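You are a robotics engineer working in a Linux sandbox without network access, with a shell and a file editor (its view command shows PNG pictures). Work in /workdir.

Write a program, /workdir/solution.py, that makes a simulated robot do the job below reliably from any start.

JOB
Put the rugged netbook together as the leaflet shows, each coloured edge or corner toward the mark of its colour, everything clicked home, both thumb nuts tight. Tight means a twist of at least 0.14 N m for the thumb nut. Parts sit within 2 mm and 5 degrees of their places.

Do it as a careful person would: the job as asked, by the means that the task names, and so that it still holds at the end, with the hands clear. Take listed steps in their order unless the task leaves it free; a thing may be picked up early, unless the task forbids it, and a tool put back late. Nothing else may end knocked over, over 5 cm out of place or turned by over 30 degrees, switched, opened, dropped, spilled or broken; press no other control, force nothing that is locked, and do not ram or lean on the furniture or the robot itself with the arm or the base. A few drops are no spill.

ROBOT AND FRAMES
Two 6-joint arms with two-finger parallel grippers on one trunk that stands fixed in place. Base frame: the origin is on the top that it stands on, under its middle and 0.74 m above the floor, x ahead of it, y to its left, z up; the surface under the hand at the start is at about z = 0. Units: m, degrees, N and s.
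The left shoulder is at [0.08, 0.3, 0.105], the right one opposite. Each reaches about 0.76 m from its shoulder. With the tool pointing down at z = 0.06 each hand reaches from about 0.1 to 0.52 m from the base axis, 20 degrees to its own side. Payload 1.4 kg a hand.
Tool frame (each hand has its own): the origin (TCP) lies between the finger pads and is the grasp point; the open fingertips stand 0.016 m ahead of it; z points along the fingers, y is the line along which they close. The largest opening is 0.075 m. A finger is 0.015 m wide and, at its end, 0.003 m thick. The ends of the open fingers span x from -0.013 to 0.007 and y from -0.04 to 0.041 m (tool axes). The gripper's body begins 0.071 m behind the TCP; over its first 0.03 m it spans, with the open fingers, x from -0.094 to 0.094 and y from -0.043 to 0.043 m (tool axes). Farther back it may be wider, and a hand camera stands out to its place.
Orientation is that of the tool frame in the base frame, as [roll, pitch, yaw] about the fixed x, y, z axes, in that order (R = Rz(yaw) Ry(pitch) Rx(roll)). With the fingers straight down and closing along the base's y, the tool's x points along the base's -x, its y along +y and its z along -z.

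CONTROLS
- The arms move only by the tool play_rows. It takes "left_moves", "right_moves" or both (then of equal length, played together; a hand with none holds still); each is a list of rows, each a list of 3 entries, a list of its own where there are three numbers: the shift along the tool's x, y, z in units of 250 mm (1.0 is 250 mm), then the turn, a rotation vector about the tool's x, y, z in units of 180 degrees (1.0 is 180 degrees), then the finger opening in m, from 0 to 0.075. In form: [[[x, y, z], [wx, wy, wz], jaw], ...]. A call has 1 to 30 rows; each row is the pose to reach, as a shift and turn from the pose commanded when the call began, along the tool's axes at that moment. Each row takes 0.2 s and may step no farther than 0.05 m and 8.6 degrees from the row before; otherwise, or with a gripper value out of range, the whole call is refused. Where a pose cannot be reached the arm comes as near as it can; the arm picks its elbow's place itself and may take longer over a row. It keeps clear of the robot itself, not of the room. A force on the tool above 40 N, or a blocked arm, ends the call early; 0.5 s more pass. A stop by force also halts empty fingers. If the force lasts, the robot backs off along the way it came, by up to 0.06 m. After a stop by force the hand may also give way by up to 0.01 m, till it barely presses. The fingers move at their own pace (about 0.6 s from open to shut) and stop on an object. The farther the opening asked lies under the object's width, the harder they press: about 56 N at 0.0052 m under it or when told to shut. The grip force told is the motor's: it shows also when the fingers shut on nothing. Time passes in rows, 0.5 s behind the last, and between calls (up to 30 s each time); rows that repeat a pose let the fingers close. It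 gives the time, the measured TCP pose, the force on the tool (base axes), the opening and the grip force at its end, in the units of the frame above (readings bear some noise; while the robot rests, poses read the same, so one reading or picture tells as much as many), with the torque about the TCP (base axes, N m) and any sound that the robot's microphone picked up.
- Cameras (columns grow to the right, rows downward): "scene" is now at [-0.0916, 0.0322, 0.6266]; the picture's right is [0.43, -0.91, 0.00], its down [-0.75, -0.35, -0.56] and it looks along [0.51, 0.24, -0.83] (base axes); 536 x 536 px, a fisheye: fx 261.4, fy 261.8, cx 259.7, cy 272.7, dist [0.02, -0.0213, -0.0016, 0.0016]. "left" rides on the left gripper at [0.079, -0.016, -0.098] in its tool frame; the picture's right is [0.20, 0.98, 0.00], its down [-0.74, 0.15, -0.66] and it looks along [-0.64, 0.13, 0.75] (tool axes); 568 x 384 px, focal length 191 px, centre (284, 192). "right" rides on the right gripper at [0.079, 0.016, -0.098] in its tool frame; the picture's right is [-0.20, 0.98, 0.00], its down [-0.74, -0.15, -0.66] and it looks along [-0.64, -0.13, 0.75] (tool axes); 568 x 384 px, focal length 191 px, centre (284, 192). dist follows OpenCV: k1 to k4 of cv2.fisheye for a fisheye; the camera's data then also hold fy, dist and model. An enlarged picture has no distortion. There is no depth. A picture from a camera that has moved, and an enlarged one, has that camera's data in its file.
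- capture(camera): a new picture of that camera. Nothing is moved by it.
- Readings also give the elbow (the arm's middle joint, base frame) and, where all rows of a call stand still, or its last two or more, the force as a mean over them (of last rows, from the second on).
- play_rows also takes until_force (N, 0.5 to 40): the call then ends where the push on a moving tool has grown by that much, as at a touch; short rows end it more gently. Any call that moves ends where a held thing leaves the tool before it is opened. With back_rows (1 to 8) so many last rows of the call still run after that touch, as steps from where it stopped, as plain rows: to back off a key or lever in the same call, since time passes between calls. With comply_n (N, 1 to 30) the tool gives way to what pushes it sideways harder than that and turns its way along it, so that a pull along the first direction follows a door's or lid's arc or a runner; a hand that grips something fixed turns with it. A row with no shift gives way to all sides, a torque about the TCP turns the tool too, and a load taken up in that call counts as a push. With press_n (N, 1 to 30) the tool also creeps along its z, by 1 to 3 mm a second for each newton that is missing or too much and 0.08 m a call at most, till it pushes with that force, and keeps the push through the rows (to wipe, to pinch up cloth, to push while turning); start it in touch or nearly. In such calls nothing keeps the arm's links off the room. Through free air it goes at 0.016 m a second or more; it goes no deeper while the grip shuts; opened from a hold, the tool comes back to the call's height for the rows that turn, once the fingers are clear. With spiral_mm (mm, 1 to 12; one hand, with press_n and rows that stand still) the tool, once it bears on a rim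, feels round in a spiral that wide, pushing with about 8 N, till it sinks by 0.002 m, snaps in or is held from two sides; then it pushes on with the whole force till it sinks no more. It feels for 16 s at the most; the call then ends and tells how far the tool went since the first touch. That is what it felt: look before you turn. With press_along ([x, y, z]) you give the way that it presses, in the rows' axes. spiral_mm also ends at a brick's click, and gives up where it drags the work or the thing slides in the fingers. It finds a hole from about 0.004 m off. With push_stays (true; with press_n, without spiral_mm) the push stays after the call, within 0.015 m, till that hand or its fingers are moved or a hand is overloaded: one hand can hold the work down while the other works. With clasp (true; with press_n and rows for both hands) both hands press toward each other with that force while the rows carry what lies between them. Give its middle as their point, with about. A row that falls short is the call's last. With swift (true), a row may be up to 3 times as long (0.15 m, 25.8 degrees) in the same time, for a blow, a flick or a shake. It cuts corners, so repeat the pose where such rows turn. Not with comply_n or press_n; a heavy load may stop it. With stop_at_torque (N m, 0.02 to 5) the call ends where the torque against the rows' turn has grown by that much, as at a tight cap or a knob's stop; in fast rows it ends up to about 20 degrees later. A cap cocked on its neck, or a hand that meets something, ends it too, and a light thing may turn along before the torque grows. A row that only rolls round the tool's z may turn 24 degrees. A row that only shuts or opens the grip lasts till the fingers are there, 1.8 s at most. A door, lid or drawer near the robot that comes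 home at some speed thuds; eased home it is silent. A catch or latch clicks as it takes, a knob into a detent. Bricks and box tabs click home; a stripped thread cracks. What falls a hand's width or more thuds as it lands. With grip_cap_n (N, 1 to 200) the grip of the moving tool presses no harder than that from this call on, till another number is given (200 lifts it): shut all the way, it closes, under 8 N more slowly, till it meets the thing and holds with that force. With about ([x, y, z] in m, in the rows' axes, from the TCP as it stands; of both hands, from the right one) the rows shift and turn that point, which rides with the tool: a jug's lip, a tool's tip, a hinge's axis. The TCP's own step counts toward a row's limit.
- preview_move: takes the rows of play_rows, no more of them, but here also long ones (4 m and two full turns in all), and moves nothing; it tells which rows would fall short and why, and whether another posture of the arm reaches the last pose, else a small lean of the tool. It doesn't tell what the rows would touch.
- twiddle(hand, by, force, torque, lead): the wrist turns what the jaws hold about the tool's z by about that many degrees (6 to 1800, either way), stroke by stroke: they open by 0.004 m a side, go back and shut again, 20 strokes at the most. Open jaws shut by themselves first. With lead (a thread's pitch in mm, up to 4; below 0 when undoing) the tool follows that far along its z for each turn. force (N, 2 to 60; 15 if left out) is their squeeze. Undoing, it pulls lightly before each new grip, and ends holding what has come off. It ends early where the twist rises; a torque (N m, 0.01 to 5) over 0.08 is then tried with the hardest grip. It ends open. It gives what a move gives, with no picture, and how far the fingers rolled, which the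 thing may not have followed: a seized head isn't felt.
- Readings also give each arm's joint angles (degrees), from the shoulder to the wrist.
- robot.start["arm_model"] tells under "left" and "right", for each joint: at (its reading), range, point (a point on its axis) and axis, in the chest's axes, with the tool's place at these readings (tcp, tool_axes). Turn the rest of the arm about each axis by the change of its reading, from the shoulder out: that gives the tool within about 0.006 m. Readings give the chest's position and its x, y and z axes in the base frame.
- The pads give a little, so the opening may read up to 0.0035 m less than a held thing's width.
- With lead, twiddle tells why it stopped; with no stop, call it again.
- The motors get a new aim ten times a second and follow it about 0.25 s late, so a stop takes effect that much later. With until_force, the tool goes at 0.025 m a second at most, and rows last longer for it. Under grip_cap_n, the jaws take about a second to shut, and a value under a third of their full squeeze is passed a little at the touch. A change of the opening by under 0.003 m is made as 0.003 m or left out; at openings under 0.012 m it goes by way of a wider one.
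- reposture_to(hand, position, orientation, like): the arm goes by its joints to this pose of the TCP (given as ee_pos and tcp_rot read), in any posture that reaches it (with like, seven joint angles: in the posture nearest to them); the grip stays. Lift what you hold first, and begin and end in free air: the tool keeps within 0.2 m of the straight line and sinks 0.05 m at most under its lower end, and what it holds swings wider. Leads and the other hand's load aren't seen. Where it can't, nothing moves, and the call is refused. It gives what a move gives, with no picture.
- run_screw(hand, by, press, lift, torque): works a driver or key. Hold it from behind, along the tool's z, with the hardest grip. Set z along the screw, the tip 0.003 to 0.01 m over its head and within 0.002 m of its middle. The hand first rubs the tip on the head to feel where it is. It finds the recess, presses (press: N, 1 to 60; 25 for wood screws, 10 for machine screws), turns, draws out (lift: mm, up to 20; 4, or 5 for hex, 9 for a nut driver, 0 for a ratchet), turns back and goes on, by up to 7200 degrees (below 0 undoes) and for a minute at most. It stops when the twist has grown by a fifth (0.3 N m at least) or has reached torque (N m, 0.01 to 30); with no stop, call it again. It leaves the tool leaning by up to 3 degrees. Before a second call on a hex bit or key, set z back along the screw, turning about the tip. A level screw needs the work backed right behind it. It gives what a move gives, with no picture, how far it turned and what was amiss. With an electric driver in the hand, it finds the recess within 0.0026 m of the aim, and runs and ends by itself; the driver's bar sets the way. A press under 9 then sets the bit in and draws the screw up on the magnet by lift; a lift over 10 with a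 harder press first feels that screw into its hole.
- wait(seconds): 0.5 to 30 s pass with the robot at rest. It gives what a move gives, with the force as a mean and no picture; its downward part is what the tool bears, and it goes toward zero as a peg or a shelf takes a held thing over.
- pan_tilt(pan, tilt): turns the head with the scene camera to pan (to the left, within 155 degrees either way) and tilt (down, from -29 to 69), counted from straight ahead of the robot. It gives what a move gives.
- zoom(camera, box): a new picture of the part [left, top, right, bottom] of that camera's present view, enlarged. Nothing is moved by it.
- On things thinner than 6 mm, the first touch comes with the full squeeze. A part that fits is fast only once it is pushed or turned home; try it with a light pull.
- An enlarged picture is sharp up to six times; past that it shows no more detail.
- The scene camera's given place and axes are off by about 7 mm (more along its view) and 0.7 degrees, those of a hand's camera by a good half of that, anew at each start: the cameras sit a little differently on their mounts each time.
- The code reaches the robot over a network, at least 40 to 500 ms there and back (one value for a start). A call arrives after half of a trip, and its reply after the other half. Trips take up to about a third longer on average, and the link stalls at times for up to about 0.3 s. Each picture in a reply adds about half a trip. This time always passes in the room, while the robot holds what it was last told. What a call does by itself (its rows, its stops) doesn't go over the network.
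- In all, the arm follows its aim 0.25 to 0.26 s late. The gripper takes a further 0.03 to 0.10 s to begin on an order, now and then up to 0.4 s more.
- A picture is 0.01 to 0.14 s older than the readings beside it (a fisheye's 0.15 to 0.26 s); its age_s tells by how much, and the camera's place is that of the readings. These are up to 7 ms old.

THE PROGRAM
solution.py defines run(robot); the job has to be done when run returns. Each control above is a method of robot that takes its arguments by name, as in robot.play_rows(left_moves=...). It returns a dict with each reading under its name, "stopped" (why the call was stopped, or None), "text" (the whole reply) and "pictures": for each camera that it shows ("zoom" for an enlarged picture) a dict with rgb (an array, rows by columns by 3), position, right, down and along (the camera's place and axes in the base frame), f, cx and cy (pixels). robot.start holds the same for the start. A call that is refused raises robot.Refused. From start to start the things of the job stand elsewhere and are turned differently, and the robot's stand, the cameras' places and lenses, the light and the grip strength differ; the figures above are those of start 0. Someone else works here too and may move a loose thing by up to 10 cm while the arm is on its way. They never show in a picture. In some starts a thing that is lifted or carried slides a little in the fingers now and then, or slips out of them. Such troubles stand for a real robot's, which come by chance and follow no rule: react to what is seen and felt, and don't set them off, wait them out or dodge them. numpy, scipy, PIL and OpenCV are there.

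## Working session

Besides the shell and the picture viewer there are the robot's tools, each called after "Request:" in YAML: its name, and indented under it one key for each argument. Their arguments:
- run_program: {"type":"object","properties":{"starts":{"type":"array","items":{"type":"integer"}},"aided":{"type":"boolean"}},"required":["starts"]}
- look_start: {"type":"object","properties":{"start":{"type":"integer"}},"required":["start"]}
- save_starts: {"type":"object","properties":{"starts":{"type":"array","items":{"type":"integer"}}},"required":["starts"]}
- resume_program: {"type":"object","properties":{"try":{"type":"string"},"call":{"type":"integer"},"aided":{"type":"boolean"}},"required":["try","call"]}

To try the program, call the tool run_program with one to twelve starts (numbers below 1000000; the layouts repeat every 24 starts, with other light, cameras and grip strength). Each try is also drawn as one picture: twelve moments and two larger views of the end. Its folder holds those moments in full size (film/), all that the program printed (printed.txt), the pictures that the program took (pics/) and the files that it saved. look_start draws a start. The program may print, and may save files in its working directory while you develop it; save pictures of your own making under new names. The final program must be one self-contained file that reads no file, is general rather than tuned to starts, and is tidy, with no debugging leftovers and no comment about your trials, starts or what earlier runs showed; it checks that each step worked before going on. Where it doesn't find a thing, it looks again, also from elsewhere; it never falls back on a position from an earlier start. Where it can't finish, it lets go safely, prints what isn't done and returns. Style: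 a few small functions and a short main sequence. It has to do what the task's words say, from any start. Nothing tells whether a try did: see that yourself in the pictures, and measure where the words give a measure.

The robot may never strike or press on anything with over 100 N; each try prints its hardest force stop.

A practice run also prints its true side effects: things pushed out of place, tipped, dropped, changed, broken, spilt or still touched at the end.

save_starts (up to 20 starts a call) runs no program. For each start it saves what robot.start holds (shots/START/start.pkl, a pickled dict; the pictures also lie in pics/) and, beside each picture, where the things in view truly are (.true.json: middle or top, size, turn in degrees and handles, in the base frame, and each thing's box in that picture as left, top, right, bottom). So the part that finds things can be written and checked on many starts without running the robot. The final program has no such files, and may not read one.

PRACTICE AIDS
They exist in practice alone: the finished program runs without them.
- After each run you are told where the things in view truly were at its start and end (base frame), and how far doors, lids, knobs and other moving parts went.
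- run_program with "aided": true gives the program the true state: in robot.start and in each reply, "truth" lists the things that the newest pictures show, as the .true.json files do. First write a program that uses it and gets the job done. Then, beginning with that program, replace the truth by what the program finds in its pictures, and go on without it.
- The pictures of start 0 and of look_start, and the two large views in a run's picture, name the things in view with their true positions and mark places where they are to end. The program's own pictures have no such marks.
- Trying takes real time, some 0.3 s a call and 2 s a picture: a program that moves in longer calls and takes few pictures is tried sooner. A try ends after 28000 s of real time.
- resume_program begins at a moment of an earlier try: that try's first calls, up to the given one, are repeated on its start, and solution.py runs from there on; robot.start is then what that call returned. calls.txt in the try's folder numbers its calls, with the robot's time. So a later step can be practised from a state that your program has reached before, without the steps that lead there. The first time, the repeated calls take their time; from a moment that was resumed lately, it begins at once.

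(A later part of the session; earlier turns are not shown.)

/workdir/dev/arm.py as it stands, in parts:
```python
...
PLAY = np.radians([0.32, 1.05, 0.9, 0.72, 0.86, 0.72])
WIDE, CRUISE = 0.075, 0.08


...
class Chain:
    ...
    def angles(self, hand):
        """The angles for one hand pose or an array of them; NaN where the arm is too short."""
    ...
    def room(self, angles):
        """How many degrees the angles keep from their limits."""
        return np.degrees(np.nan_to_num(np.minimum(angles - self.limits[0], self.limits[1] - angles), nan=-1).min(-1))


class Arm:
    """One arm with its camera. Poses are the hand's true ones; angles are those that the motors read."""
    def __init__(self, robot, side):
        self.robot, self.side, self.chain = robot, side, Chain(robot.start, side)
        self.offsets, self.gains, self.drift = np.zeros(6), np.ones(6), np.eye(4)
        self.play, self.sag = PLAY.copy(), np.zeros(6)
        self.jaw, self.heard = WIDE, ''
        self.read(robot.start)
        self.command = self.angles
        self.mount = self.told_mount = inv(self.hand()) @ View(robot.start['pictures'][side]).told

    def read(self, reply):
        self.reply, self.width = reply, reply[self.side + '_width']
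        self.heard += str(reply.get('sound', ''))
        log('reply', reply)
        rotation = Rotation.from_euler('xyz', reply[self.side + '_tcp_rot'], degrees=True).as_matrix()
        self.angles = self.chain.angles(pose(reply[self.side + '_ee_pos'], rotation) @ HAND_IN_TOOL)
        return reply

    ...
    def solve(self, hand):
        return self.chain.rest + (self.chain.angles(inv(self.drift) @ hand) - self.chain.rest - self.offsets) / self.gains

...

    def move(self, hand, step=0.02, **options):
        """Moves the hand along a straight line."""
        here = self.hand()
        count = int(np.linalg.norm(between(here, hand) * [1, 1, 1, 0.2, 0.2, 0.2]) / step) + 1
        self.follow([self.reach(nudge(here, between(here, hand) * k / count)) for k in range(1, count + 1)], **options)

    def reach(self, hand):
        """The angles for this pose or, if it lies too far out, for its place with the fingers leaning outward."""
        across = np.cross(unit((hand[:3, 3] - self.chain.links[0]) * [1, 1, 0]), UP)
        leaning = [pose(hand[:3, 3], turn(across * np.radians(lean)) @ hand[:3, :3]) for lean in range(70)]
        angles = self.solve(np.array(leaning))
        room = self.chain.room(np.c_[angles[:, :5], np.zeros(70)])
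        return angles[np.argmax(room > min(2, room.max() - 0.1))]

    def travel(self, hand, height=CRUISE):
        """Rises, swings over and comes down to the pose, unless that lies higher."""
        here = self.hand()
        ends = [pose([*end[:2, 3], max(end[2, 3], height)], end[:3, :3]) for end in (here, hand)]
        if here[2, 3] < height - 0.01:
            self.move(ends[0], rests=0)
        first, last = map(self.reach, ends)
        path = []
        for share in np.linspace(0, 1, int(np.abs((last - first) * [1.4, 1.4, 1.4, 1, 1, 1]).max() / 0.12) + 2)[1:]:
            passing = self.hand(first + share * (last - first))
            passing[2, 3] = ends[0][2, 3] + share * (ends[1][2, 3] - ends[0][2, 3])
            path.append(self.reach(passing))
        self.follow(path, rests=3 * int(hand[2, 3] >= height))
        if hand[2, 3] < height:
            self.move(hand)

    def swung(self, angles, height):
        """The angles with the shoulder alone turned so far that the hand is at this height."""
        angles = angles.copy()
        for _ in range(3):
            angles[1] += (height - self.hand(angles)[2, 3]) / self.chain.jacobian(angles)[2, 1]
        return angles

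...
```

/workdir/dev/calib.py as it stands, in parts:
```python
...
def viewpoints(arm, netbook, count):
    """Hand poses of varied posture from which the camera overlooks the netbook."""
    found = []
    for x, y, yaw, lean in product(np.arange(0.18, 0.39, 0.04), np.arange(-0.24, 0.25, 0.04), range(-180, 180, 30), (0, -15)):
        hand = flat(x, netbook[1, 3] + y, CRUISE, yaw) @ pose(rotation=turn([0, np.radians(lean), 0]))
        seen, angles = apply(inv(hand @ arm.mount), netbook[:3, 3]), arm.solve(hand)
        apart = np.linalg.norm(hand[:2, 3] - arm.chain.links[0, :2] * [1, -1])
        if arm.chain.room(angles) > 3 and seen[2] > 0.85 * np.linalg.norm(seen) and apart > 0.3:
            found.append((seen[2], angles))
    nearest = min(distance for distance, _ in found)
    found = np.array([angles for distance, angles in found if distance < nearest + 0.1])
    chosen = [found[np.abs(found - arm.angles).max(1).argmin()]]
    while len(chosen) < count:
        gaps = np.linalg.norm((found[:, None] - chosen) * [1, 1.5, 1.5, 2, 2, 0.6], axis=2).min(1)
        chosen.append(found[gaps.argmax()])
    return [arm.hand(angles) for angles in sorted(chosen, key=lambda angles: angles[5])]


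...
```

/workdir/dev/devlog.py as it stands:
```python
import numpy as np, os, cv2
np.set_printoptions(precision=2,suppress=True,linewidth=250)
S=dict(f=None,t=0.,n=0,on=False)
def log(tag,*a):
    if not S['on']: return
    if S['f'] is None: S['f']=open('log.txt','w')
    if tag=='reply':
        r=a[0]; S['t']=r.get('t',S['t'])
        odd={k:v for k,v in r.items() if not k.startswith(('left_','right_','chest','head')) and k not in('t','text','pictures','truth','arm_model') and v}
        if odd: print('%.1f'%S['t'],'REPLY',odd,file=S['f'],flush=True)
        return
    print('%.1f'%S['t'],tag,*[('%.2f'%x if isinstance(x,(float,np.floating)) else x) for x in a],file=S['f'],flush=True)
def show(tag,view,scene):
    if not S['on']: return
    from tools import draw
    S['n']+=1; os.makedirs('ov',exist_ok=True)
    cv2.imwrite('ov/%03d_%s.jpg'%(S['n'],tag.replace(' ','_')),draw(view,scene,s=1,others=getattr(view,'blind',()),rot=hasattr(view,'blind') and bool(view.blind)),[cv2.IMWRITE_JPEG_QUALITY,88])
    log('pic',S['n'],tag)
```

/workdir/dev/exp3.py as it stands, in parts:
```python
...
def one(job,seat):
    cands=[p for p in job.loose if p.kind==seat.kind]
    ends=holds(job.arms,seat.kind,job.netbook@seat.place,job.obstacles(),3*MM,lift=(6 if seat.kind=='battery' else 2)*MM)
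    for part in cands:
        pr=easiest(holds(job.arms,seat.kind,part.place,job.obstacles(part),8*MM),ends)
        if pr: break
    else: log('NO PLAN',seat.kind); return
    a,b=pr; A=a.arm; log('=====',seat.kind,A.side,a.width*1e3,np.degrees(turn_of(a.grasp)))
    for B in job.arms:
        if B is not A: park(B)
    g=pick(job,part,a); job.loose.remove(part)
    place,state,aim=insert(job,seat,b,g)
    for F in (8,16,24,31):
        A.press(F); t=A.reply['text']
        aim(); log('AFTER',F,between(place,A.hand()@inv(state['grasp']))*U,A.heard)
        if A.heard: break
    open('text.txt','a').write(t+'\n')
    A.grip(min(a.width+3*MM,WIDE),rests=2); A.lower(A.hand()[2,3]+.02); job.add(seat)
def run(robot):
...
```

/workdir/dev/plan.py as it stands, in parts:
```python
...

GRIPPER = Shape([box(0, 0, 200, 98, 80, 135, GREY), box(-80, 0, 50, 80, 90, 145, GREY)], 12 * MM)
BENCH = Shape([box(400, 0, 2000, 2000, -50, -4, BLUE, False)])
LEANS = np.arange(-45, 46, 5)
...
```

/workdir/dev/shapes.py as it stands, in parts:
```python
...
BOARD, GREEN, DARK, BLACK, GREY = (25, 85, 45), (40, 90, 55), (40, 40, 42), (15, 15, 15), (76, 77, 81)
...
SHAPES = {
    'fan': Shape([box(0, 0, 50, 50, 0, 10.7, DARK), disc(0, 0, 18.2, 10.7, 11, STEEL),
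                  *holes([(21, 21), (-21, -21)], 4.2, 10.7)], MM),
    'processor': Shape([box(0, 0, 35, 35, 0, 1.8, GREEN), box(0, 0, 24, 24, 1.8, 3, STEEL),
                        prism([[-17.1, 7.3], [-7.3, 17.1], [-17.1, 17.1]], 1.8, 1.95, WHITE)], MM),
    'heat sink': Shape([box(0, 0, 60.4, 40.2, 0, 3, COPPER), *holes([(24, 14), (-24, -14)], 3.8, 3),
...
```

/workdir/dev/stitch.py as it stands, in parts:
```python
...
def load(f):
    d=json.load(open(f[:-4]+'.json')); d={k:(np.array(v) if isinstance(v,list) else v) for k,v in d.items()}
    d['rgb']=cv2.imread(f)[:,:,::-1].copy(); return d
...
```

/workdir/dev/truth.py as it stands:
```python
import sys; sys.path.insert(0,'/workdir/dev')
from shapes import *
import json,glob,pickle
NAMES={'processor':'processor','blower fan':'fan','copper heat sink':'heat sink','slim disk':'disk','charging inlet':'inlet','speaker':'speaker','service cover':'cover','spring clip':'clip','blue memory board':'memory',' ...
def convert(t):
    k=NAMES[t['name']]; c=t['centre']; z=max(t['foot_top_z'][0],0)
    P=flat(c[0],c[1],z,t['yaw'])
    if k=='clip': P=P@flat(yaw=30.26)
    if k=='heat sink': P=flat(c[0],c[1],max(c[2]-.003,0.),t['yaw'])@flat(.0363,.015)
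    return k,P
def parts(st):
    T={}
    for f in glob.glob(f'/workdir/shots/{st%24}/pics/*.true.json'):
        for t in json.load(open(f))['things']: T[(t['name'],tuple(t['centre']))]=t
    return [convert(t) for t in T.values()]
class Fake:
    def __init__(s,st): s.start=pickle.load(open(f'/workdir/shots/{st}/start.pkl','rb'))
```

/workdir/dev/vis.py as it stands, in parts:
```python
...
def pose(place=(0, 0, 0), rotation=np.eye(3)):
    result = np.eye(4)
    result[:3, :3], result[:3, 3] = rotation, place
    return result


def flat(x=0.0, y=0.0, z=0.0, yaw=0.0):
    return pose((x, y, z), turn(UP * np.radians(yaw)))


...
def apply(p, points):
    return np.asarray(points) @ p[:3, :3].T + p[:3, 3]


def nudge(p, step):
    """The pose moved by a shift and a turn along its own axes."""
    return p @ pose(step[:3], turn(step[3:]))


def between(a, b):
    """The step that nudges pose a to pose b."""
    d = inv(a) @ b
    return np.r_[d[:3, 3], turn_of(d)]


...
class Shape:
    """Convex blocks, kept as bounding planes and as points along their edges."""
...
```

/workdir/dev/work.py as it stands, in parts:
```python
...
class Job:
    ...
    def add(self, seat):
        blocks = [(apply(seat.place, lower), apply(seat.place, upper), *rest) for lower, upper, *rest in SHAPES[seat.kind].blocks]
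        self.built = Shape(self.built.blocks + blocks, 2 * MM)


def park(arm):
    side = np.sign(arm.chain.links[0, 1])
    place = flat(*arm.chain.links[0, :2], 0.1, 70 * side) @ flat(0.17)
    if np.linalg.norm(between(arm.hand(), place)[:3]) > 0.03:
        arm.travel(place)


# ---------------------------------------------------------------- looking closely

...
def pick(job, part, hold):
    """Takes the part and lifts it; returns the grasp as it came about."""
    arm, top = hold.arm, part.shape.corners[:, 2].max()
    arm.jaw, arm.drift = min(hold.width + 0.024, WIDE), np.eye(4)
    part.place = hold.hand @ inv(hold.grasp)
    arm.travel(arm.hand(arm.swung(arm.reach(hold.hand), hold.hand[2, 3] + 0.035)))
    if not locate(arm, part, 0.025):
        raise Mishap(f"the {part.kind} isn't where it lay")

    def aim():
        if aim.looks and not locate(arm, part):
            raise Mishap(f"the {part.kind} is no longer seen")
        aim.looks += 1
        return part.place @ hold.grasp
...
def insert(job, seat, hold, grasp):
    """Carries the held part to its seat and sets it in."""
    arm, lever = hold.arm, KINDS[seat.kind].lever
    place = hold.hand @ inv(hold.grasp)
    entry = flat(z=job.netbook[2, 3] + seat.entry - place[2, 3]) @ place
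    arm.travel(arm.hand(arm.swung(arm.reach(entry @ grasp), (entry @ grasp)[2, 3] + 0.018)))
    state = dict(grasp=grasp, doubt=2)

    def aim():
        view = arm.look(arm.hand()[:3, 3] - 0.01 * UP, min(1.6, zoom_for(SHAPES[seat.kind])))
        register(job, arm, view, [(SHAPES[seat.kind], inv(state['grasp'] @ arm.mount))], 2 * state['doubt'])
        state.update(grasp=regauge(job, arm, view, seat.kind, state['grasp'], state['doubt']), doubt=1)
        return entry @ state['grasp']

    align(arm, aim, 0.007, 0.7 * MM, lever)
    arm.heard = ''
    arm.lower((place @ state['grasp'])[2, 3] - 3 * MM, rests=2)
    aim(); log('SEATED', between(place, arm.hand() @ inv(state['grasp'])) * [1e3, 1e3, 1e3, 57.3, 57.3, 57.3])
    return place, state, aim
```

View /workdir/tmp/m0.png

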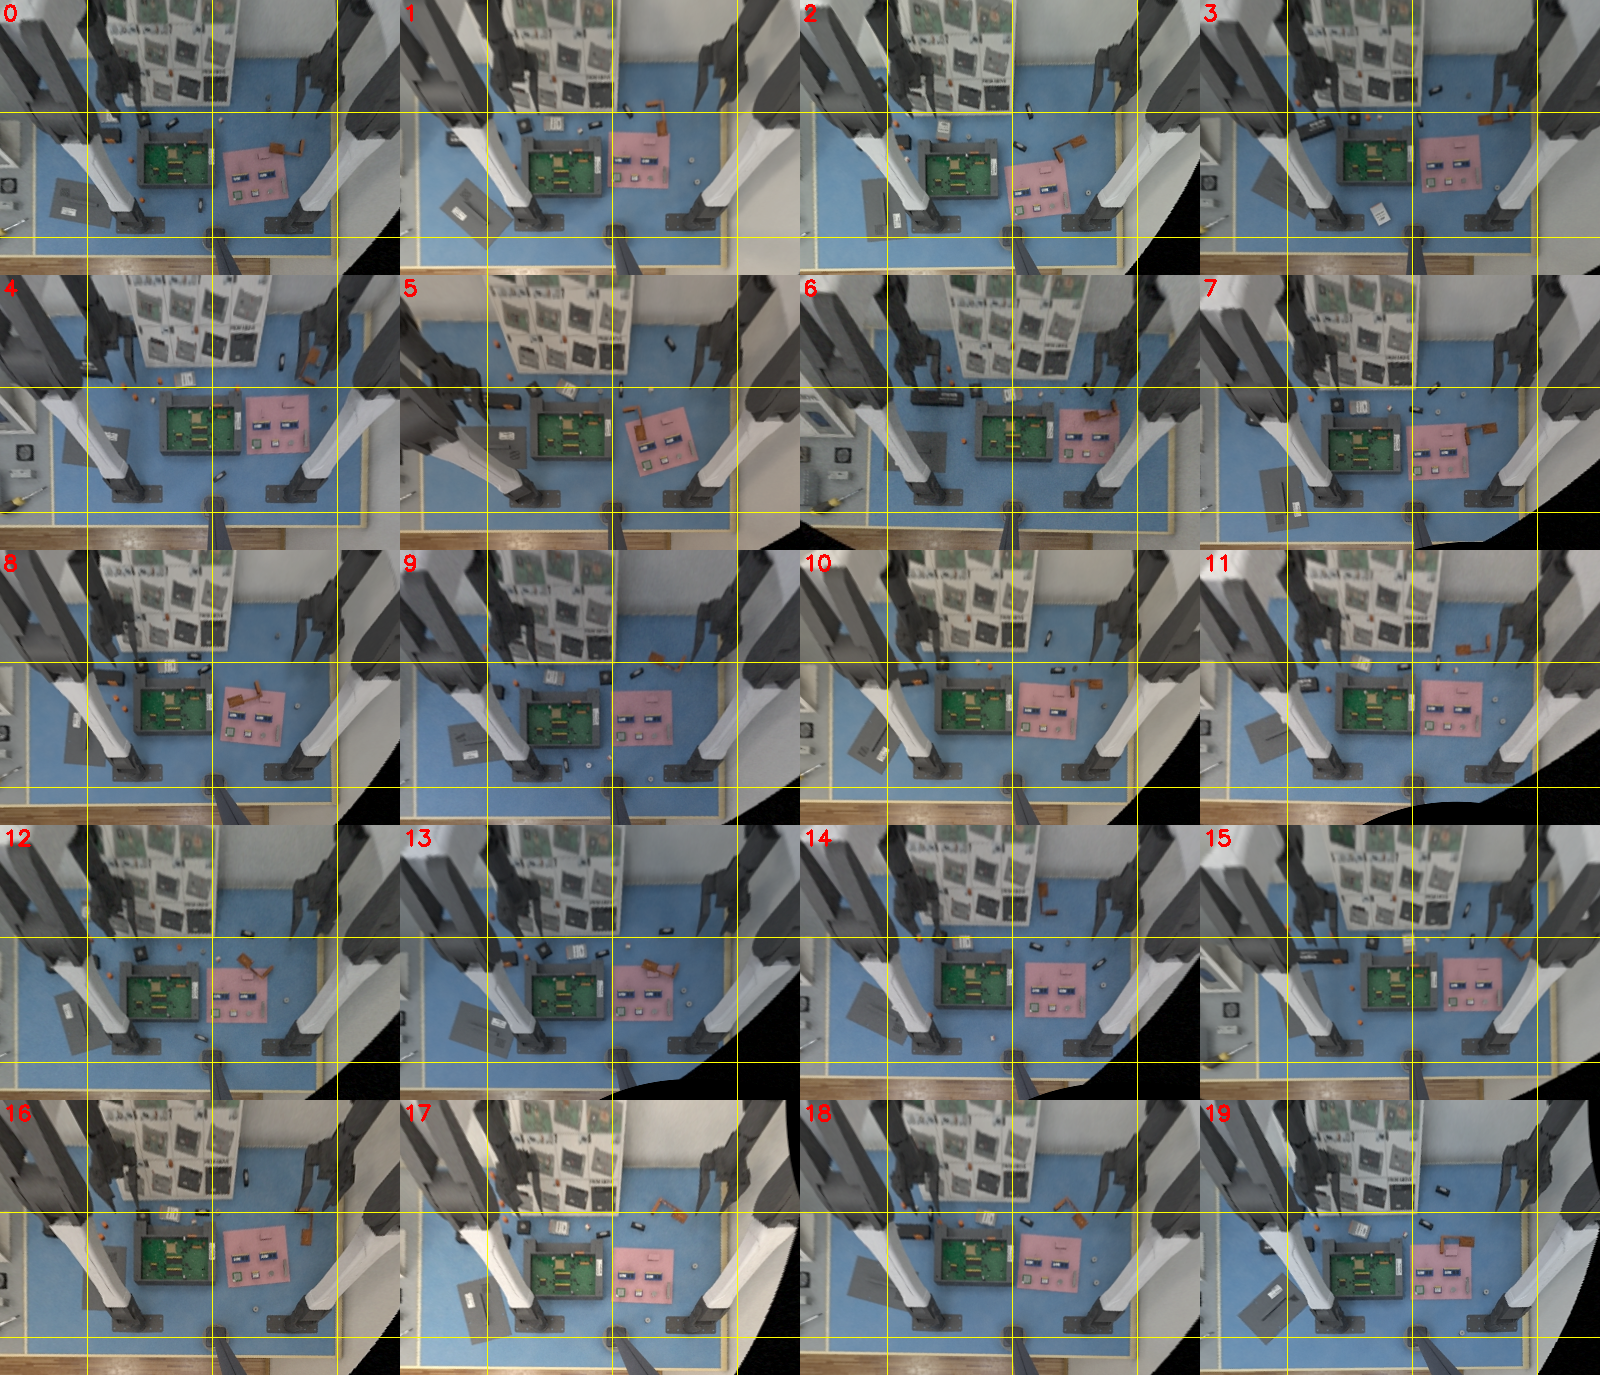

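```bash
cd /workdir
python - <<'EOF'
s=open('dev/arm.py').read()
a=s.index('    def travel('); b=s.index('    def swung(')
s=s[:a]+'''    def polar(self, angles):
        """The hand's bearing from the arm's base, its distance and height, its turn from that bearing and its lean."""
        hand = self.hand(angles)
        x, y = hand[:2, 3] - self.chain.links[0, :2]
        yaw, pitch, roll = Rotation.from_matrix(hand[:3, :3]).as_euler('ZYX')
        twist = angles[5] + (yaw - np.arctan2(y, x) - angles[5] + np.pi) % (2 * np.pi) - np.pi
        return np.array([np.arctan2(y, x), np.hypot(x, y), hand[2, 3], twist, pitch, roll])

    def passing(self, polar):
        """The angles for a pose on the way, raised so far that the hand and its load clear all that lies about."""
        bearing, distance, height, twist, pitch, roll = polar
        hand = pose(self.chain.links[0] * [1, 1, 0] + [distance * np.cos(bearing), distance * np.sin(bearing), height],
                    Rotation.from_euler('ZYX', [bearing + twist, pitch, roll]).as_matrix())
        for _ in range(2):
            lowest = apply(self.hand(self.reach(hand)), np.r_[GRIPPER.corners, self.load, [[0, 0, 0]]])[:, 2].min()
            hand[2, 3] += max(CRUISE - lowest, 0)
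        return self.reach(hand)

    def travel(self, angles):
        """Rises, swings over and comes down to the angles. The hand turns only well away from walls and robot."""
        if self.hand()[2, 3] > 0.25:
            self.follow([self.ready], rests=0)
        first, last = self.polar(self.angles), self.polar(angles)
        stops = [first, last]
        if np.abs((last - first) * [1, 3, 0, 0.5, 0.5, 0.5]).max() > 0.2:
            inner = np.sort(self.inward * np.array([0.05, 1.15]))
            stops[1:1] = [np.r_[np.clip(end[0], *inner), np.clip(end[1], 0.27, 0.42), end[2:]] for end in stops]
        way = [self.passing(polar) for a, b in zip(stops, stops[1:]) for polar in np.linspace(
            a, b, int(np.abs((b - a) * [1.4, 4, 0, 1, 1, 1]).max() / 0.12) + 2)[1:]]
        self.follow([*self.upright(self.angles, self.passing(first)), *way, *self.upright(way[-1], angles)])

    def upright(self, first, last):
        """Angles along the straight line between two postures."""
        here, step = self.hand(first), between(self.hand(first), self.hand(last))
        count = int(np.linalg.norm(step[:3]) / 0.018) + 1
        return [self.reach(nudge(here, step * k / count)) for k in range(1, count)] + [last]

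    def park(self):
        """Folds the arm upward, out of the other arm's way and the scene camera's sight."""
        if self.hand()[2, 3] < 0.25:
            self.travel(self.ready)
            self.follow([PARKED], rests=0)

'''+s[b:]
a=s.index('    def move('); b=s.index('    def reach(')
s=s[:a]+s[b:]
s=s.replace("WIDE, CRUISE = 0.075, 0.08\n","WIDE, CRUISE = 0.075, 0.065\nPARKED = np.radians([0, -40, 85, -135, 0, 0])\nGRIPPER = Shape([box(0, 0, 200, 98, 80, 135, GREY), box(-80, 0, 50, 80, 90, 145, GREY)], 12 * MM)\n")
s=s.replace("        self.jaw, self.heard = WIDE, ''\n","""        self.jaw, self.heard, self.load = WIDE, '', np.zeros((0, 3))
        self.inward = -np.sign(self.chain.links[0, 1])
        self.ready = self.solve(flat(*self.chain.links[0, :2], 0.1, 10 * self.inward) @ flat(0.28))
""")
open('dev/arm.py','w').write(s)
s=open('dev/plan.py').read()
s=s.replace("GRIPPER = Shape([box(0, 0, 200, 98, 80, 135, GREY), box(-80, 0, 50, 80, 90, 145, GREY)], 12 * MM)\n","")
open('dev/plan.py','w').write(s)
s=open('dev/calib.py').read()
s=s.replace("netbook[1, 3] + y, CRUISE, yaw)","netbook[1, 3] + y, 0.08, yaw)").replace("return [arm.hand(angles) for angles in sorted(chosen, key=lambda angles: angles[5])]","return sorted(chosen, key=lambda angles: angles[5])").replace('"""Hand poses of varied posture from','"""Varied postures from')
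s=s.replace("        apart = np.linalg.norm(hand[:2, 3] - arm.chain.links[0, :2] * [1, -1])\n","").replace(" and apart > 0.3:"," and arm.inward * hand[1, 3] < 0.1:")
open('dev/calib.py','w').write(s)
s=open('dev/work.py').read()
a=s.index('def park('); b=s.index('# ---------------------------------------------------------------- looking closely')
s=s[:a]+s[b:]
s=s.replace("arm.travel(arm.hand(arm.swung(arm.reach(hold.hand), hold.hand[2, 3] + 0.035)))","arm.travel(arm.swung(arm.reach(hold.hand), hold.hand[2, 3] + 0.035))")
s=s.replace("arm.travel(arm.hand(arm.swung(arm.reach(entry @ grasp), (entry @ grasp)[2, 3] + 0.018)))","arm.load = apply(inv(grasp), SHAPES[seat.kind].corners)\n    arm.travel(arm.swung(arm.reach(entry @ grasp), (entry @ grasp)[2, 3] + 0.018))")
open('dev/work.py','w').write(s)
s=open('dev/exp3.py').read()
s=s.replace("park(B)","B.park()").replace("park(A)","A.park()").replace("job.add(seat)","job.add(seat); A.load=np.zeros((0,3))")
open('dev/exp3.py','w').write(s)
EOF
cat > dev/t_trav.py <<'EOF'
from truth import *
from work import *
import time
class R(Fake):
    def play_rows(s,**k): s.n+=len([*k.values()][0]); return {**s.start,'stopped':None}
r=R(3); r.n=0
for side in('left','right'):
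    A=Arm(r,side); A.read=lambda reply:reply; A.reply={'stopped':None}
    def follow(path,rests=3):
        global P
        P=np.array([A.angles,*path]); A.angles=path[-1]
        H=np.array([A.hand(q) for q in P]); print(len(P),'maxstep',np.degrees(np.abs(np.diff(P,axis=0)).max(0)).round(),'z',H[:,2,3].min().round(3),H[:,2,3].max().round(3),'room',A.chain.room(P).min().round(),'end',H[-1,:3,3])
    A.follow=follow; t=time.time()
    A.park(); N=pickle.load(open('/workdir/tmp/nets.pkl','rb'))[3]
    for q in viewpoints(A,N,5): A.travel(q)
    print(time.time()-t)
EOF
python dev/t_trav.py
```

```text
5 maxstep [5. 7. 9. 3. 0. 1.] z 0.097 0.1 room 9.0 end [0.34 0.25 0.1 ]
2 maxstep [10. 52.  5. 43.  0.  0.] z 0.1 0.441 room 13.0 end [0.34 0.3  0.44]
2 maxstep [10. 52.  5. 43.  0.  0.] z 0.1 0.441 room 13.0 end [0.34 0.25 0.1 ]
23 maxstep [2. 1. 1. 0. 0. 7.] z 0.08 0.1 room 6.0 end [0.38 0.1  0.08]
22 maxstep [1. 6. 5. 2. 1. 7.] z 0.08 0.08 room 6.0 end [0.26 0.22 0.08]
14 maxstep [2. 6. 5. 2. 2. 6.] z 0.08 0.08 room 17.0 end [0.3  0.1  0.08]
14 maxstep [1. 4. 7. 5. 2. 8.] z 0.08 0.08 room 4.0 end [0.38 0.02 0.08]
12 maxstep [ 2.  8. 12.  4.  0.  2.] z 0.08 0.08 room 4.0 end [0.18 0.14 0.08]
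0.526033878326416
5 maxstep [ 5.  7. 11.  4.  0.  0.] z 0.1 0.106 room 7.0 end [ 0.34 -0.25  0.1 ]
2 maxstep [10. 52.  5. 43.  0.  0.] z 0.1 0.441 room 13.0 end [ 0.34 -0.3   0.44]
2 maxstep [10. 52.  5. 43.  0.  0.] z 0.1 0.441 room 13.0 end [ 0.34 -0.25  0.1 ]
17 maxstep [4. 2. 2. 1. 0. 5.] z 0.08 0.1 room 9.0 end [0.22 0.06 0.08]
12 maxstep [1. 4. 5. 4. 2. 6.] z 0.08 0.08 room 9.0 end [ 0.26 -0.02  0.08]
14 maxstep [0. 4. 7. 2. 2. 6.] z 0.08 0.08 room 21.0 end [0.3  0.06 0.08]
5 maxstep [ 4. 10. 18.  9.  1.  4.] z 0.08 0.08 room 7.0 end [0.38 0.06 0.08]
15 maxstep [ 1.  9. 16.  7.  1.  7.] z 0.08 0.08 room 7.0 end [ 0.26 -0.02  0.08]
0.43402838706970215
```

```bash
cd /workdir; cp dev/exp3.py solution.py; python -c "import solution"
```

```text
(no output)
```

Request:
run_program:
  starts: [3]

```text
start 3: the program ran to its end; ended at 272 s after 122 calls; force stops 0; side effects: none; picture: runs/014_start3/film.png
truly, at the start (base frame, m): processor middle [0.216, -0.066, 0.014], turned 4.0 degrees; blower fan middle [0.477, 0.242, 0.006], turned -1.0 degrees; copper heat sink middle [0.491, -0.322, 0.003], turned 94.0 degrees; slim disk middle [0.093, 0.135, 0.005], turned -62.0 degrees; charging inlet middle [0.477, 0.138, 0.006], turned 176.0 degrees; speaker middle [0.472, -0.022, 0.006], turned -165.0 degrees; speaker middle [0.588, -0.085, 0.006], turned 114.0 degrees; service cover middle [0.203, 0.516, 0.006], turned 62.0 degrees; spring clip middle [0.242, -0.249, 0.014], turned -27.0 degrees; blue memory board middle [0.284, -0.081, 0.014], turned -86.0 degrees; blue memory board middle [0.29, -0.186, 0.014], turned -86.0 degrees; wireless card middle [0.22, -0.136, 0.014], turned -86.0 degrees; coin cell middle [0.224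, -0.195, 0.014], turned -86.0 degrees; thumb nut middle [0.198, -0.329, 0.005], turned -55.0 degrees; thumb nut middle [0.567, -0.217, 0.005], turned 173.0 degrees; netbook battery middle [0.422, 0.427, 0.01], turned 110.0 degrees
truly, at the end (base frame, m): processor middle [0.334, 0.166, 0.027], turned -89.0 degrees; blower fan middle [0.308, 0.228, 0.029], turned -90.0 degrees; copper heat sink middle [0.496, -0.324, 0.003], turned 91.0 degrees; slim disk middle [0.093, 0.135, 0.005], turned -62.0 degrees; charging inlet middle [0.477, 0.138, 0.006], turned 176.0 degrees; speaker middle [0.472, -0.022, 0.006], turned -165.0 degrees; speaker middle [0.588, -0.085, 0.006], turned 114.0 degrees; service cover middle [0.203, 0.516, 0.006], turned 62.0 degrees; spring clip middle [0.242, -0.249, 0.014], turned -27.0 degrees; blue memory board middle [0.284, -0.081, 0.014], turned -86.0 degrees; blue memory board middle [0.29, -0.186, 0.014], turned -86.0 degrees; wireless card middle [0.22, -0.136, 0.014], turned -86.0 degrees; coin cell middle [0.224, -0.195, 0.014], turned -86.0 degrees; thumb nut middle [0.198, -0.329, 0.005], turned -55.0 degrees; netbook battery middle [0.422, 0.427, 0.01], turned 110.0 degrees; rubber foot middle [0.48, 0.186, 0.007], turned -20.0 degrees
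```

```bash
cd /workdir; R=$(ls -d runs/* | tail -1); grep -v " pic " $R/log.txt | grep -v " move " | cut -c1-190 | head -150; cat $R/text.txt | tail -30
```

```text
0.0 fingers 0.96 [-76.47 -14.81 108.81]
0.0 fingers 0.98 [-78.57  13.73 110.94]
3.2 REPLY {"right joints allow a turn about the tool's z of": [120.0, -120.0]}
6.5 REPLY {"right joints allow a turn about the tool's z of": [110.0, -110.0]}
13.5 REPLY {"left joints allow a turn about the tool's z of": [0.0, -200.0]}
14.7 REPLY {"left joints allow a turn about the tool's z of": [0.0, -200.0]}
14.7 sight 0.95
22.9 REPLY {"left joints allow a turn about the tool's z of": [110.0, -130.0]}
24.0 REPLY {"left joints allow a turn about the tool's z of": [110.0, -130.0]}
24.0 sight 0.99
30.2 REPLY {"left joints allow a turn about the tool's z of": [120.0, -130.0]}
30.2 sight 0.92
38.4 REPLY {"left joints allow a turn about the tool's z of": [210.0, -30.0]}
41.5 REPLY {"left joints allow a turn about the tool's z of": [20.0, -10.0]}
41.5 sight 0.90
47.2 REPLY {"left joints allow a turn about the tool's z of": [250.0, 0.0]}
47.2 sight 0.95
55.5 REPLY {"left joints allow a turn about the tool's z of": [120.0, -120.0]}
56.6 REPLY {"left joints allow a turn about the tool's z of": [120.0, -120.0]}
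59.9 REPLY {"left joints allow a turn about the tool's z of": [110.0, -110.0]}
63.5 REPLY {"right joints allow a turn about the tool's z of": [120.0, -120.0]}
68.5 REPLY {"right joints allow a turn about the tool's z of": [50.0, -190.0]}
68.5 sight 0.90
74.0 REPLY {"right joints allow a turn about the tool's z of": [90.0, -150.0]}
74.0 sight 0.93
81.6 REPLY {"right joints allow a turn about the tool's z of": [30.0, -70.0]}
81.6 sight 0.92
86.9 REPLY {"right joints allow a turn about the tool's z of": [170.0, -70.0]}
86.9 sight 0.95
92.8 REPLY {"right joints allow a turn about the tool's z of": [220.0, -20.0]}
92.8 sight 0.91
92.8 N [277.81 152.76  20.6 ] -88.81
92.8 cal [0.14 0.12 0.7  2.06 1.72 2.77] [-0.52  0.17  0.11 -1.21  0.34  0.01]
92.8 cal [ 1.51  0.23  0.62 -0.22 -0.42 -0.04] [-0.8  -0.3  -0.65 -2.14 -0.35  0.12]
92.8 res left [ 0.27 -0.31 -0.22  0.28 -0.01  0.29]
92.8 res left [ 0.29  0.83  0.26  0.15 -0.   -0.06]
92.8 res left [-0.22  0.08 -0.74  0.23  0.37 -0.13]
92.8 res left [-0.4  -0.34 -0.11 -0.11  0.12 -0.08]
92.8 res left [ 0.04  0.33 -0.19  0.15  0.05  0.24]
92.8 res right [ 1.62  0.51  0.18  0.1   0.05 -0.06]
92.8 res right [ 0.38 -0.51  0.11  0.27  0.02  0.2 ]
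92.8 res right [-0.24  0.01  0.38  0.09 -0.16 -0.03]
92.8 res right [-0.04 -0.23 -1.17  0.13 -0.13 -0.16]
92.8 res right [-1.52  0.4  -0.2   0.53 -0.02 -0.04]
92.8 ===== fan left 50.00 [ 0.  0. 90.]
102.4 REPLY {"right joints allow a turn about the tool's z of": [130.0, -110.0]}
104.8 REPLY {"right joints allow a turn about the tool's z of": [120.0, -120.0]}
108.2 REPLY {"right joints allow a turn about the tool's z of": [110.0, -110.0]}
111.5 REPLY {"left joints allow a turn about the tool's z of": [120.0, -120.0]}
117.8 REPLY {"left joints allow a turn about the tool's z of": [210.0, -20.0]}
117.8 search fan 0.03 0.94
117.8 locate fan 0.97 [-12.78   3.18  -4.23  -0.25   0.01   0.69] [464.28 245.4   -4.23]
117.8 align 0 [-9.84  0.19 -0.   -0.45 -0.58  0.64] above 36.27
119.7 REPLY {"left joints allow a turn about the tool's z of": [210.0, -20.0]}
119.7 locate fan 0.99 [-0.24  2.02  0.49  0.04  0.1   0.34] [464.05 247.42  -3.75]
119.7 align 1 [ 1.98  1.41 -0.    0.24  0.13  0.27] above 11.88
121.5 REPLY {"left joints allow a turn about the tool's z of": [210.0, -20.0]}
121.5 locate fan 0.99 [ 0.05  0.04 -0.06  0.14  0.   -0.06] [464.1  247.46  -3.81]
121.5 align 2 [ 1.25 -0.06 -0.   -0.25  0.33  0.2 ] above 11.47
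123.9 REPLY {"left joints allow a turn about the tool's z of": [210.0, -20.0]}
125.3 REPLY {"left joints allow a turn about the tool's z of": [210.0, -20.0]}
126.8 REPLY {"left joints allow a turn about the tool's z of": [210.0, -20.0]}
128.2 REPLY {"left joints allow a turn about the tool's z of": [210.0, -20.0]}
128.2 down [-2.11  0.44  1.35 -0.5  -0.27 -0.46]
129.7 REPLY {"left joints allow a turn about the tool's z of": [210.0, -20.0]}
129.7 gripped 48.80 50.00 52.90
131.4 REPLY {"left joints allow a turn about the tool's z of": [210.0, -20.0]}
138.2 REPLY {"left joints allow a turn about the tool's z of": [140.0, -110.0]}
138.2 register 0.91 [ 0.38 -1.21 -0.33 -0.32  0.06 -0.22]
138.2 regauge 0.76 [ 0.03 -1.85  0.82  3.02  0.24 -0.19]
138.2 align 0 [ 2.15 -2.94 -0.   -0.39  2.16 -0.51] above 19.96
140.5 REPLY {"left joints allow a turn about the tool's z of": [130.0, -110.0]}
140.5 register 0.92 [-0.02 -1.34  0.29 -0.23  0.05 -0.11]
140.5 regauge 0.64 [ 0.04 -0.1  -0.53 -0.74  0.    0.04]
140.5 align 1 [-1.24  0.13 -0.    0.13 -0.57 -0.05] above 5.10
142.7 REPLY {"left joints allow a turn about the tool's z of": [140.0, -110.0]}
142.7 register 0.93 [-0.68  0.59  0.24 -0.01  0.02  0.19]
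142.7 regauge 0.65 [-0.03 -0.04 -0.25 -0.41  0.01 -0.02]
142.7 align 2 [-0.68 -0.02 -0.    0.07 -1.06 -0.03] above 5.07
145.4 REPLY {"left joints allow a turn about the tool's z of": [140.0, -110.0]}
145.4 register 0.91 [ 0.93 -0.96 -0.93 -0.04  0.14 -0.14]
145.4 regauge 0.79 [-0.06  0.01 -0.52 -0.67 -0.06 -0.03]
145.4 SEATED [-0.23  0.26  1.12 -2.74  0.07 -0.05]
147.8 REPLY {"left joints allow a turn about the tool's z of": [140.0, -110.0]}
147.8 pressed 8 [-1.48, 0.68, 7.69] [-0.01  0.09  0.   -0.31  0.1   0.08]
149.0 REPLY {"left joints allow a turn about the tool's z of": [140.0, -110.0]}
149.0 register 0.92 [ 0.13  0.11  0.3   0.07  0.02 -0.06]
149.0 regauge 0.79 [-0.02  0.01 -0.09 -0.08 -0.04  0.01]
149.0 AFTER 8 [-0.15  0.32  1.05 -2.82  0.01 -0.02] 
151.6 REPLY {"left joints allow a turn about the tool's z of": [140.0, -110.0]}
151.6 pressed 16 [-3.13, 0.93, 14.93] [ 0.    0.33  0.1  -0.46  0.17  0.  ]
152.8 REPLY {"left joints allow a turn about the tool's z of": [140.0, -110.0]}
152.8 register 0.91 [ 0.04  0.18  0.11  0.05 -0.04  0.03]
152.8 regauge 0.79 [-0.    0.03  0.07  0.46 -0.08  0.03]
152.8 AFTER 16 [-0.03  0.44  0.79 -2.45 -0.1  -0.02] 
155.9 REPLY {"left joints allow a turn about the tool's z of": [130.0, -110.0]}
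155.9 pressed 24 [0.13, 0.28, 23.17] [ 0.09  0.64  0.26 -0.64  0.19 -0.09]
157.2 REPLY {"left joints allow a turn about the tool's z of": [140.0, -110.0]}
157.2 register 0.91 [ 0.11 -0.21  0.09 -0.01 -0.01 -0.06]
157.2 regauge 0.88 [ 0.14 -0.23  0.75  2.21 -0.29  0.29]
157.2 AFTER 24 [ 0.12 -0.19  0.13 -0.55 -0.31  0.29] 
160.5 REPLY {"left joints allow a turn about the tool's z of": [130.0, -110.0]}
160.5 pressed 31 [-2.02, 1.09, 27.66] [-0.02  1.04  0.13 -0.62  0.28  0.06]
161.8 REPLY {"left joints allow a turn about the tool's z of": [140.0, -110.0]}
161.8 register 0.91 [ 0.31  0.34 -0.16  0.08 -0.03 -0.  ]
161.8 regauge 0.87 [-0.01  0.28 -0.22  0.67 -0.26 -0.2 ]
161.8 AFTER 31 [ 0.13  0.13 -0.13  0.03 -0.55  0.08] 
164.1 REPLY {"left joints allow a turn about the tool's z of": [140.0, -110.0]}
166.4 REPLY {"left joints allow a turn about the tool's z of": [140.0, -110.0]}
166.4 ===== processor left 35.00 [0. 0. 0.]
172.9 REPLY {"left joints allow a turn about the tool's z of": [190.0, -50.0]}
172.9 search processor 0.03 0.93
172.9 locate processor 0.93 [-8.69  0.54 -0.26 -0.07 -0.06  0.85] [207.29 -66.06  11.74]
172.9 align 0 [-7.06 -0.45 -0.   -0.38 -0.04  0.98] above 37.94
174.8 REPLY {"left joints allow a turn about the tool's z of": [190.0, -50.0]}
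174.8 locate processor 0.90 [-1.08 -0.05  0.44 -0.06  0.01 -0.05] [206.23 -66.2   12.17]
174.8 align 1 [-1.33 -1.28 -0.    0.07 -0.1  -0.02] above 10.84
176.6 REPLY {"left joints allow a turn about the tool's z of": [190.0, -50.0]}
176.6 locate processor 0.90 [ 0.62  0.5   0.2  -0.04  0.03  0.02] [206.8  -65.66  12.37]
176.6 align 2 [ 0.59  0.93 -0.    0.68 -0.69 -0.08] above 11.21
179.0 REPLY {"left joints allow a turn about the tool's z of": [190.0, -50.0]}
180.4 REPLY {"left joints allow a turn about the tool's z of": [190.0, -50.0]}
181.9 REPLY {"left joints allow a turn about the tool's z of": [190.0, -50.0]}
183.4 REPLY {"left joints allow a turn about the tool's z of": [190.0, -50.0]}
183.4 down [-0.36 -1.1   1.43 -0.82  0.72  0.14]
184.8 REPLY {"left joints allow a turn about the tool's z of": [190.0, -50.0]}
184.8 gripped 33.70 35.00 52.90
186.5 REPLY {"left joints allow a turn about the tool's z of": [190.0, -50.0]}
193.4 REPLY {"left joints allow a turn about the tool's z of": [60.0, -180.0]}
195.7 REPLY {"left joints allow a turn about the tool's z of": [60.0, -190.0]}
195.7 register 0.92 [-0.62 -0.12 -0.09 -0.18 -0.15 -0.  ]
195.7 regauge 0.89 [ 0.36 -0.12  0.   -0.94  0.16 -0.37]
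195.7 align 0 [ 0.7   3.52 -0.   -0.44 -0.88  0.47] above 17.82
198.2 REPLY {"left joints allow a turn about the tool's z of": [60.0, -190.0]}
198.2 register 0.86 [-0.38 -0.15 -0.01  0.05  0.12  0.06]
198.2 regauge 0.85 [ 0.11  0.08 -0.32 -0.14 -0.12 -0.3 ]
198.2 align 1 [-0.33  2.23 -0.    0.21  0.03  0.51] above 5.95
200.7 REPLY {"left joints allow a turn about the tool's z of": [60.0, -180.0]}
200.7 register 0.86 [ 0.69 -0.77  0.48 -0.03  0.05 -0.12]
200.7 regauge 0.86 [-0.05 -0.03  0.04 -0.07  0.05  0.14]
200.7 align 2 [-1.04 -0.4  -0.   -0.61  0.33 -0.34] above 6.40
203.3 REPLY {"left joints allow a turn about the tool's z of": [60.0, -190.0]}
203.3 register 0.86 [ 0.66 -0.56  0.24 -0.14 -0.13 -0.21]
203.3 regauge 0.84 [ 0.02 -0.03  0.05 -0.07 -0.   -0.11]
203.3 align 3 [-0.52 -0.02 -0.   -0.45  0.12 -0.22] above 6.33
206.3 REPLY {"left joints allow a turn about the tool's z of": [60.0, -180.0]}
206.3 register 0.87 [ 0.41 -0.02 -0.83  0.04 -0.01 -0.02]
206.3 regauge 0.86 [ 0.09  0.08 -0.05  0.05  0.03  0.39]
206.3 SEATED [-0.07  0.12  0.73 -0.14  0.72  0.63]
209.1 REPLY {"left joints allow a turn about the tool's z of": [60.0, -180.0]}
right_torque: [0.05, 0.1, -0.01]
right_width: 0.0751
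right_grip_force: 0.0
right_joint angles: [0.3, -41.5, 0.0, 99.4, 31.8, 90.1, -0.1]
right_elbow: [-0.095, -0.3011, 0.303]
left joints allow a turn about the tool's z of: [140.0, -110.0]
chest position: [-0.0, -0.0001, 0.1049]
chest axes: [[1.0, 0.0, 0.0001], [0.0, 1.0, 0.0], [-0.0001, 0.0, 1.0]]
head pan, tilt: [5.3, 50.4]
t: 223.8
left_ee_pos: [0.3323, 0.1551, 0.0396]
left_tcp_rot: [177.8, 1.7, 88.6]
left_ft_force: [-1.0, 0.6, 2.8]
left_torque: [-0.08, -0.14, -0.06]
left_width: 0.0337
left_grip_force: 52.8
left_joint angles: [34.7, 13.2, 0.0, 109.4, 54.6, 89.8, -56.6]
left_elbow: [0.1262, 0.254, 0.3621]
right_ee_pos: [0.322, -0.299, 0.4406]
right_tcp_rot: [-30.2, 89.6, -30.1]
right_ft_force: [-0.2, 1.3, 0.3]
right_torque: [0.02, 0.05, -0.01]
right_width: 0.0751
right_grip_force: 0.1
right_joint angles: [0.3, -41.5, 0.0, 99.6, 31.5, 90.1, -0.2]
right_elbow: [-0.095, -0.3011, 0.303]
left joints allow a turn about the tool's z of: [60.0, -180.0]
chest position: [-0.0, -0.0001, 0.1049]
chest axes: [[1.0, 0.0, 0.0001], [0.0, 1.0, 0.0], [-0.0001, 0.0, 1.0]]
head pan, tilt: [5.3, 50.4]
```

```bash
cd /workdir; sed -i "s/and k not in('t','text','pictures','truth','arm_model') and v}/and k not in('t','text','pictures','truth','arm_model','stops so far') and 'joints allow' not in k and v}/" dev/devlog.py; R=$(ls -d runs/* | tail -1); grep -v " pic " $R/log.txt | grep -v " move " | grep -v "joints allow.*\]}$" | cut -c1-190 | tail -32;  grep " move " $R/log.txt | sed -n '15,30p' | cut -c1-200; ls $R/ov
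```

```text
200.7 align 2 [-1.04 -0.4  -0.   -0.61  0.33 -0.34] above 6.40
203.3 register 0.86 [ 0.66 -0.56  0.24 -0.14 -0.13 -0.21]
203.3 regauge 0.84 [ 0.02 -0.03  0.05 -0.07 -0.   -0.11]
203.3 align 3 [-0.52 -0.02 -0.   -0.45  0.12 -0.22] above 6.33
206.3 register 0.87 [ 0.41 -0.02 -0.83  0.04 -0.01 -0.02]
206.3 regauge 0.86 [ 0.09  0.08 -0.05  0.05  0.03  0.39]
206.3 SEATED [-0.07  0.12  0.73 -0.14  0.72  0.63]
209.1 pressed 8 [0.07, 0.31, 8.66] [ 0.12  0.18  0.12 -0.16 -0.38 -0.15]
210.4 register 0.86 [-0.14  0.22  0.21  0.06 -0.01  0.01]
210.4 regauge 0.86 [-0.01  0.    0.    0.11 -0.1   0.23]
210.4 AFTER 8 [ 0.36  0.12 -0.23 -0.15  0.63  0.82] 
213.3 pressed 16 [0.1, 0.25, 14.98] [ 0.21  0.32  0.1  -0.16 -0.46 -0.21]
214.6 register 0.86 [ 0.11  0.18 -0.    0.06 -0.02  0.  ]
214.6 regauge 0.86 [-0.11 -0.03  0.16  0.07 -0.59  0.03]
214.6 AFTER 16 [ 0.22  0.15 -0.39 -0.11  0.12  0.83] 
217.7 pressed 24 [-0.6, 0.65, 23.28] [ 0.1   0.41  0.24 -0.24 -0.63 -0.09]
219.0 register 0.86 [-0.36 -0.16  0.28 -0.   -0.01  0.08]
219.0 regauge 0.87 [-0.01 -0.01  0.12  0.08 -0.45  0.02]
219.0 AFTER 24 [ 0.19  0.14 -0.35 -0.05 -0.25  0.82] 
222.5 pressed 31 [0.63, -0.08, 27.49] [-0.    1.07  0.59 -0.38 -0.7  -0.07]
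223.8 register 0.85 [ 0.43  0.1  -0.37 -0.   -0.01 -0.07]
223.8 regauge 0.88 [ 0.01 -0.   -0.03  0.01 -0.24  0.06]
223.8 AFTER 31 [ 0.16  0.14 -0.41 -0.06 -0.4   0.85] 
228.5 ===== heat sink right 40.20 [ 38.96  -0.   175.73]
253.0 search heat sink 0.03 0.91
253.0 locate heat sink 0.72 [ 8.86  1.05 -0.24  1.02  0.48  0.18] [ 471.84 -278.07   -0.24]
253.0 align 0 [-1.12 10.   -0.   -0.61  0.69  0.23] above 35.82
255.0 locate heat sink 0.68 [-0.36  0.29  0.02  0.68 -1.13 -0.15] [ 471.57 -278.46   -0.22]
255.0 align 1 [ 0.43  1.37 -0.    0.86  0.69 -0.2 ] above 12.45
257.3 down [ 1.68 -1.05 -0.18  0.7  -0.83 -0.34]
259.0 gripped 0.00 40.20 36.70
259.0 MISHAP the fingers didn't close on the heat sink as they should
92.8 move right [-22.36 -15.31  20.93  -3.86  15.22  52.37] [ 0.07 -0.32  0.27 -0.2  -0.38 -0.04] [0.31 1.08 0.78 0.76 0.76 0.7 ] [-0.07 -0.02  0.07 -0.04  0.06 -0.01]
104.8 move right [-44.28  -5.72   3.73   0.19 -15.25 -95.95] [-0.24 -0.04 -0.17  0.01  0.2   0.34] [0.3  1.11 0.81 0.74 0.72 0.7 ] [-0.06 -0.07  0.11 -0.07 -0.   -0.01]
108.2 move right [-10.25 -51.58   4.72 -43.34   0.2    0.35] [-0.85  1.3   0.25 -1.26  0.45  0.03] [0.32 1.11 0.82 0.74 0.7  0.67] [-0.1  -0.08  0.09 -0.07  0.03  0.04]
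111.5 move left [-9.7  52.33 -4.63 42.37 -0.4   0.29] [-0.22 -0.31 -0.76  1.07  0.4  -0.18] [0.39 0.92 0.94 0.73 0.79 0.78] [-0.01  0.22 -0.12  0.01  0.1   0.05]
117.8 move left [  7.85  18.51 -13.04 -13.58  -1.33  87.82] [-0.22 -0.12 -0.39  0.15 -0.23  0.11] [0.39 0.92 0.94 0.73 0.79 0.78] [-0.01  0.22 -0.12  0.01  0.1   0.05]
119.7 move left [ 0.19  0.    4.65 -2.44 -0.44  0.45] [-0.09 -0.18 -0.52  0.21  0.2  -0.02] [0.41 0.9  0.91 0.71 0.77 0.79] [-0.04  0.2  -0.17  0.03  0.07  0.07]
121.5 move left [ 0.    0.    0.   -0.37  0.46  0.25] [ 0.21 -0.16  0.29 -0.3  -0.25  0.06] [0.41 0.9  0.85 0.69 0.77 0.79] [-0.04  0.2  -0.25  0.06  0.07  0.07]
123.9 move left [0.   1.63 0.   0.   0.   0.  ] [ 0.18  0.21  0.24 -0.06 -0.02 -0.03] [0.41 0.9  0.85 0.69 0.74 0.79] [-0.04  0.2  -0.25  0.06  0.03  0.07]
125.3 move left [0.   0.43 0.   0.   0.   0.  ] [ 0.1   0.45 -0.11  0.09 -0.01 -0.1 ] [0.41 0.92 0.85 0.69 0.74 0.79] [-0.04  0.23 -0.25  0.06  0.03  0.07]
126.8 move left [0.   0.39 0.   0.   0.   0.  ] [ 0.03  0.12  0.12 -0.16 -0.01 -0.03] [0.41 0.92 0.85 0.69 0.74 0.79] [-0.04  0.23 -0.25  0.06  0.03  0.07]
128.2 move left [0.  0.2 0.  0.  0.  0. ] [ 0.01  0.18  0.03 -0.01  0.01  0.09] [0.41 0.92 0.85 0.69 0.74 0.79] [-0.04  0.23 -0.25  0.06  0.03  0.07]
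131.4 move left [ 0.   -2.76  0.    0.    0.    0.  ] [ 0.01 -1.04  0.29 -0.3  -0.05 -0.05] [0.41 0.92 0.85 0.69 0.74 0.79] [-0.04  0.23 -0.25  0.06  0.03  0.07]
138.2 move left [-12.47 -29.23  28.49  -1.92  -0.06 -76.07] [-0.58 -0.46  0.54 -0.74  0.16  0.07] [0.41 0.92 0.85 0.69 0.74 0.79] [-0.04  0.23 -0.25  0.06  0.03  0.07]
140.5 move left [ 0.    5.92 -2.53  1.95 -0.85 -0.51] [ 0.02 -0.41  0.12 -0.23  0.12  0.04] [0.35 0.88 0.91 0.77 0.74 0.78] [-0.13  0.16 -0.17 -0.05  0.03  0.08]
142.7 move left [0.   0.   0.   0.26 0.   0.  ] [-0.1   0.03  0.05 -0.03 -0.02 -0.06] [0.35 0.84 0.9  0.74 0.73 0.78] [-0.13  0.1  -0.15 -0.08  0.05  0.08]
145.4 move left [0.   3.85 0.   0.   0.   0.  ] [ 0.26  1.17 -0.14  0.38  0.   -0.14] [0.35 0.84 0.9  0.74 0.73 0.78] [-0.13  0.1  -0.15 -0.08  0.05  0.08]
001_locate.jpg
002_locate.jpg
003_locate.jpg
004_held.jpg
005_held.jpg
006_held.jpg
007_held.jpg
008_held.jpg
009_held.jpg
010_held.jpg
011_held.jpg
012_locate.jpg
013_locate.jpg
014_locate.jpg
015_held.jpg
016_held.jpg
017_held.jpg
018_held.jpg
019_held.jpg
020_held.jpg
021_held.jpg
022_held.jpg
023_held.jpg
024_locate.jpg
025_locate.jpg
```

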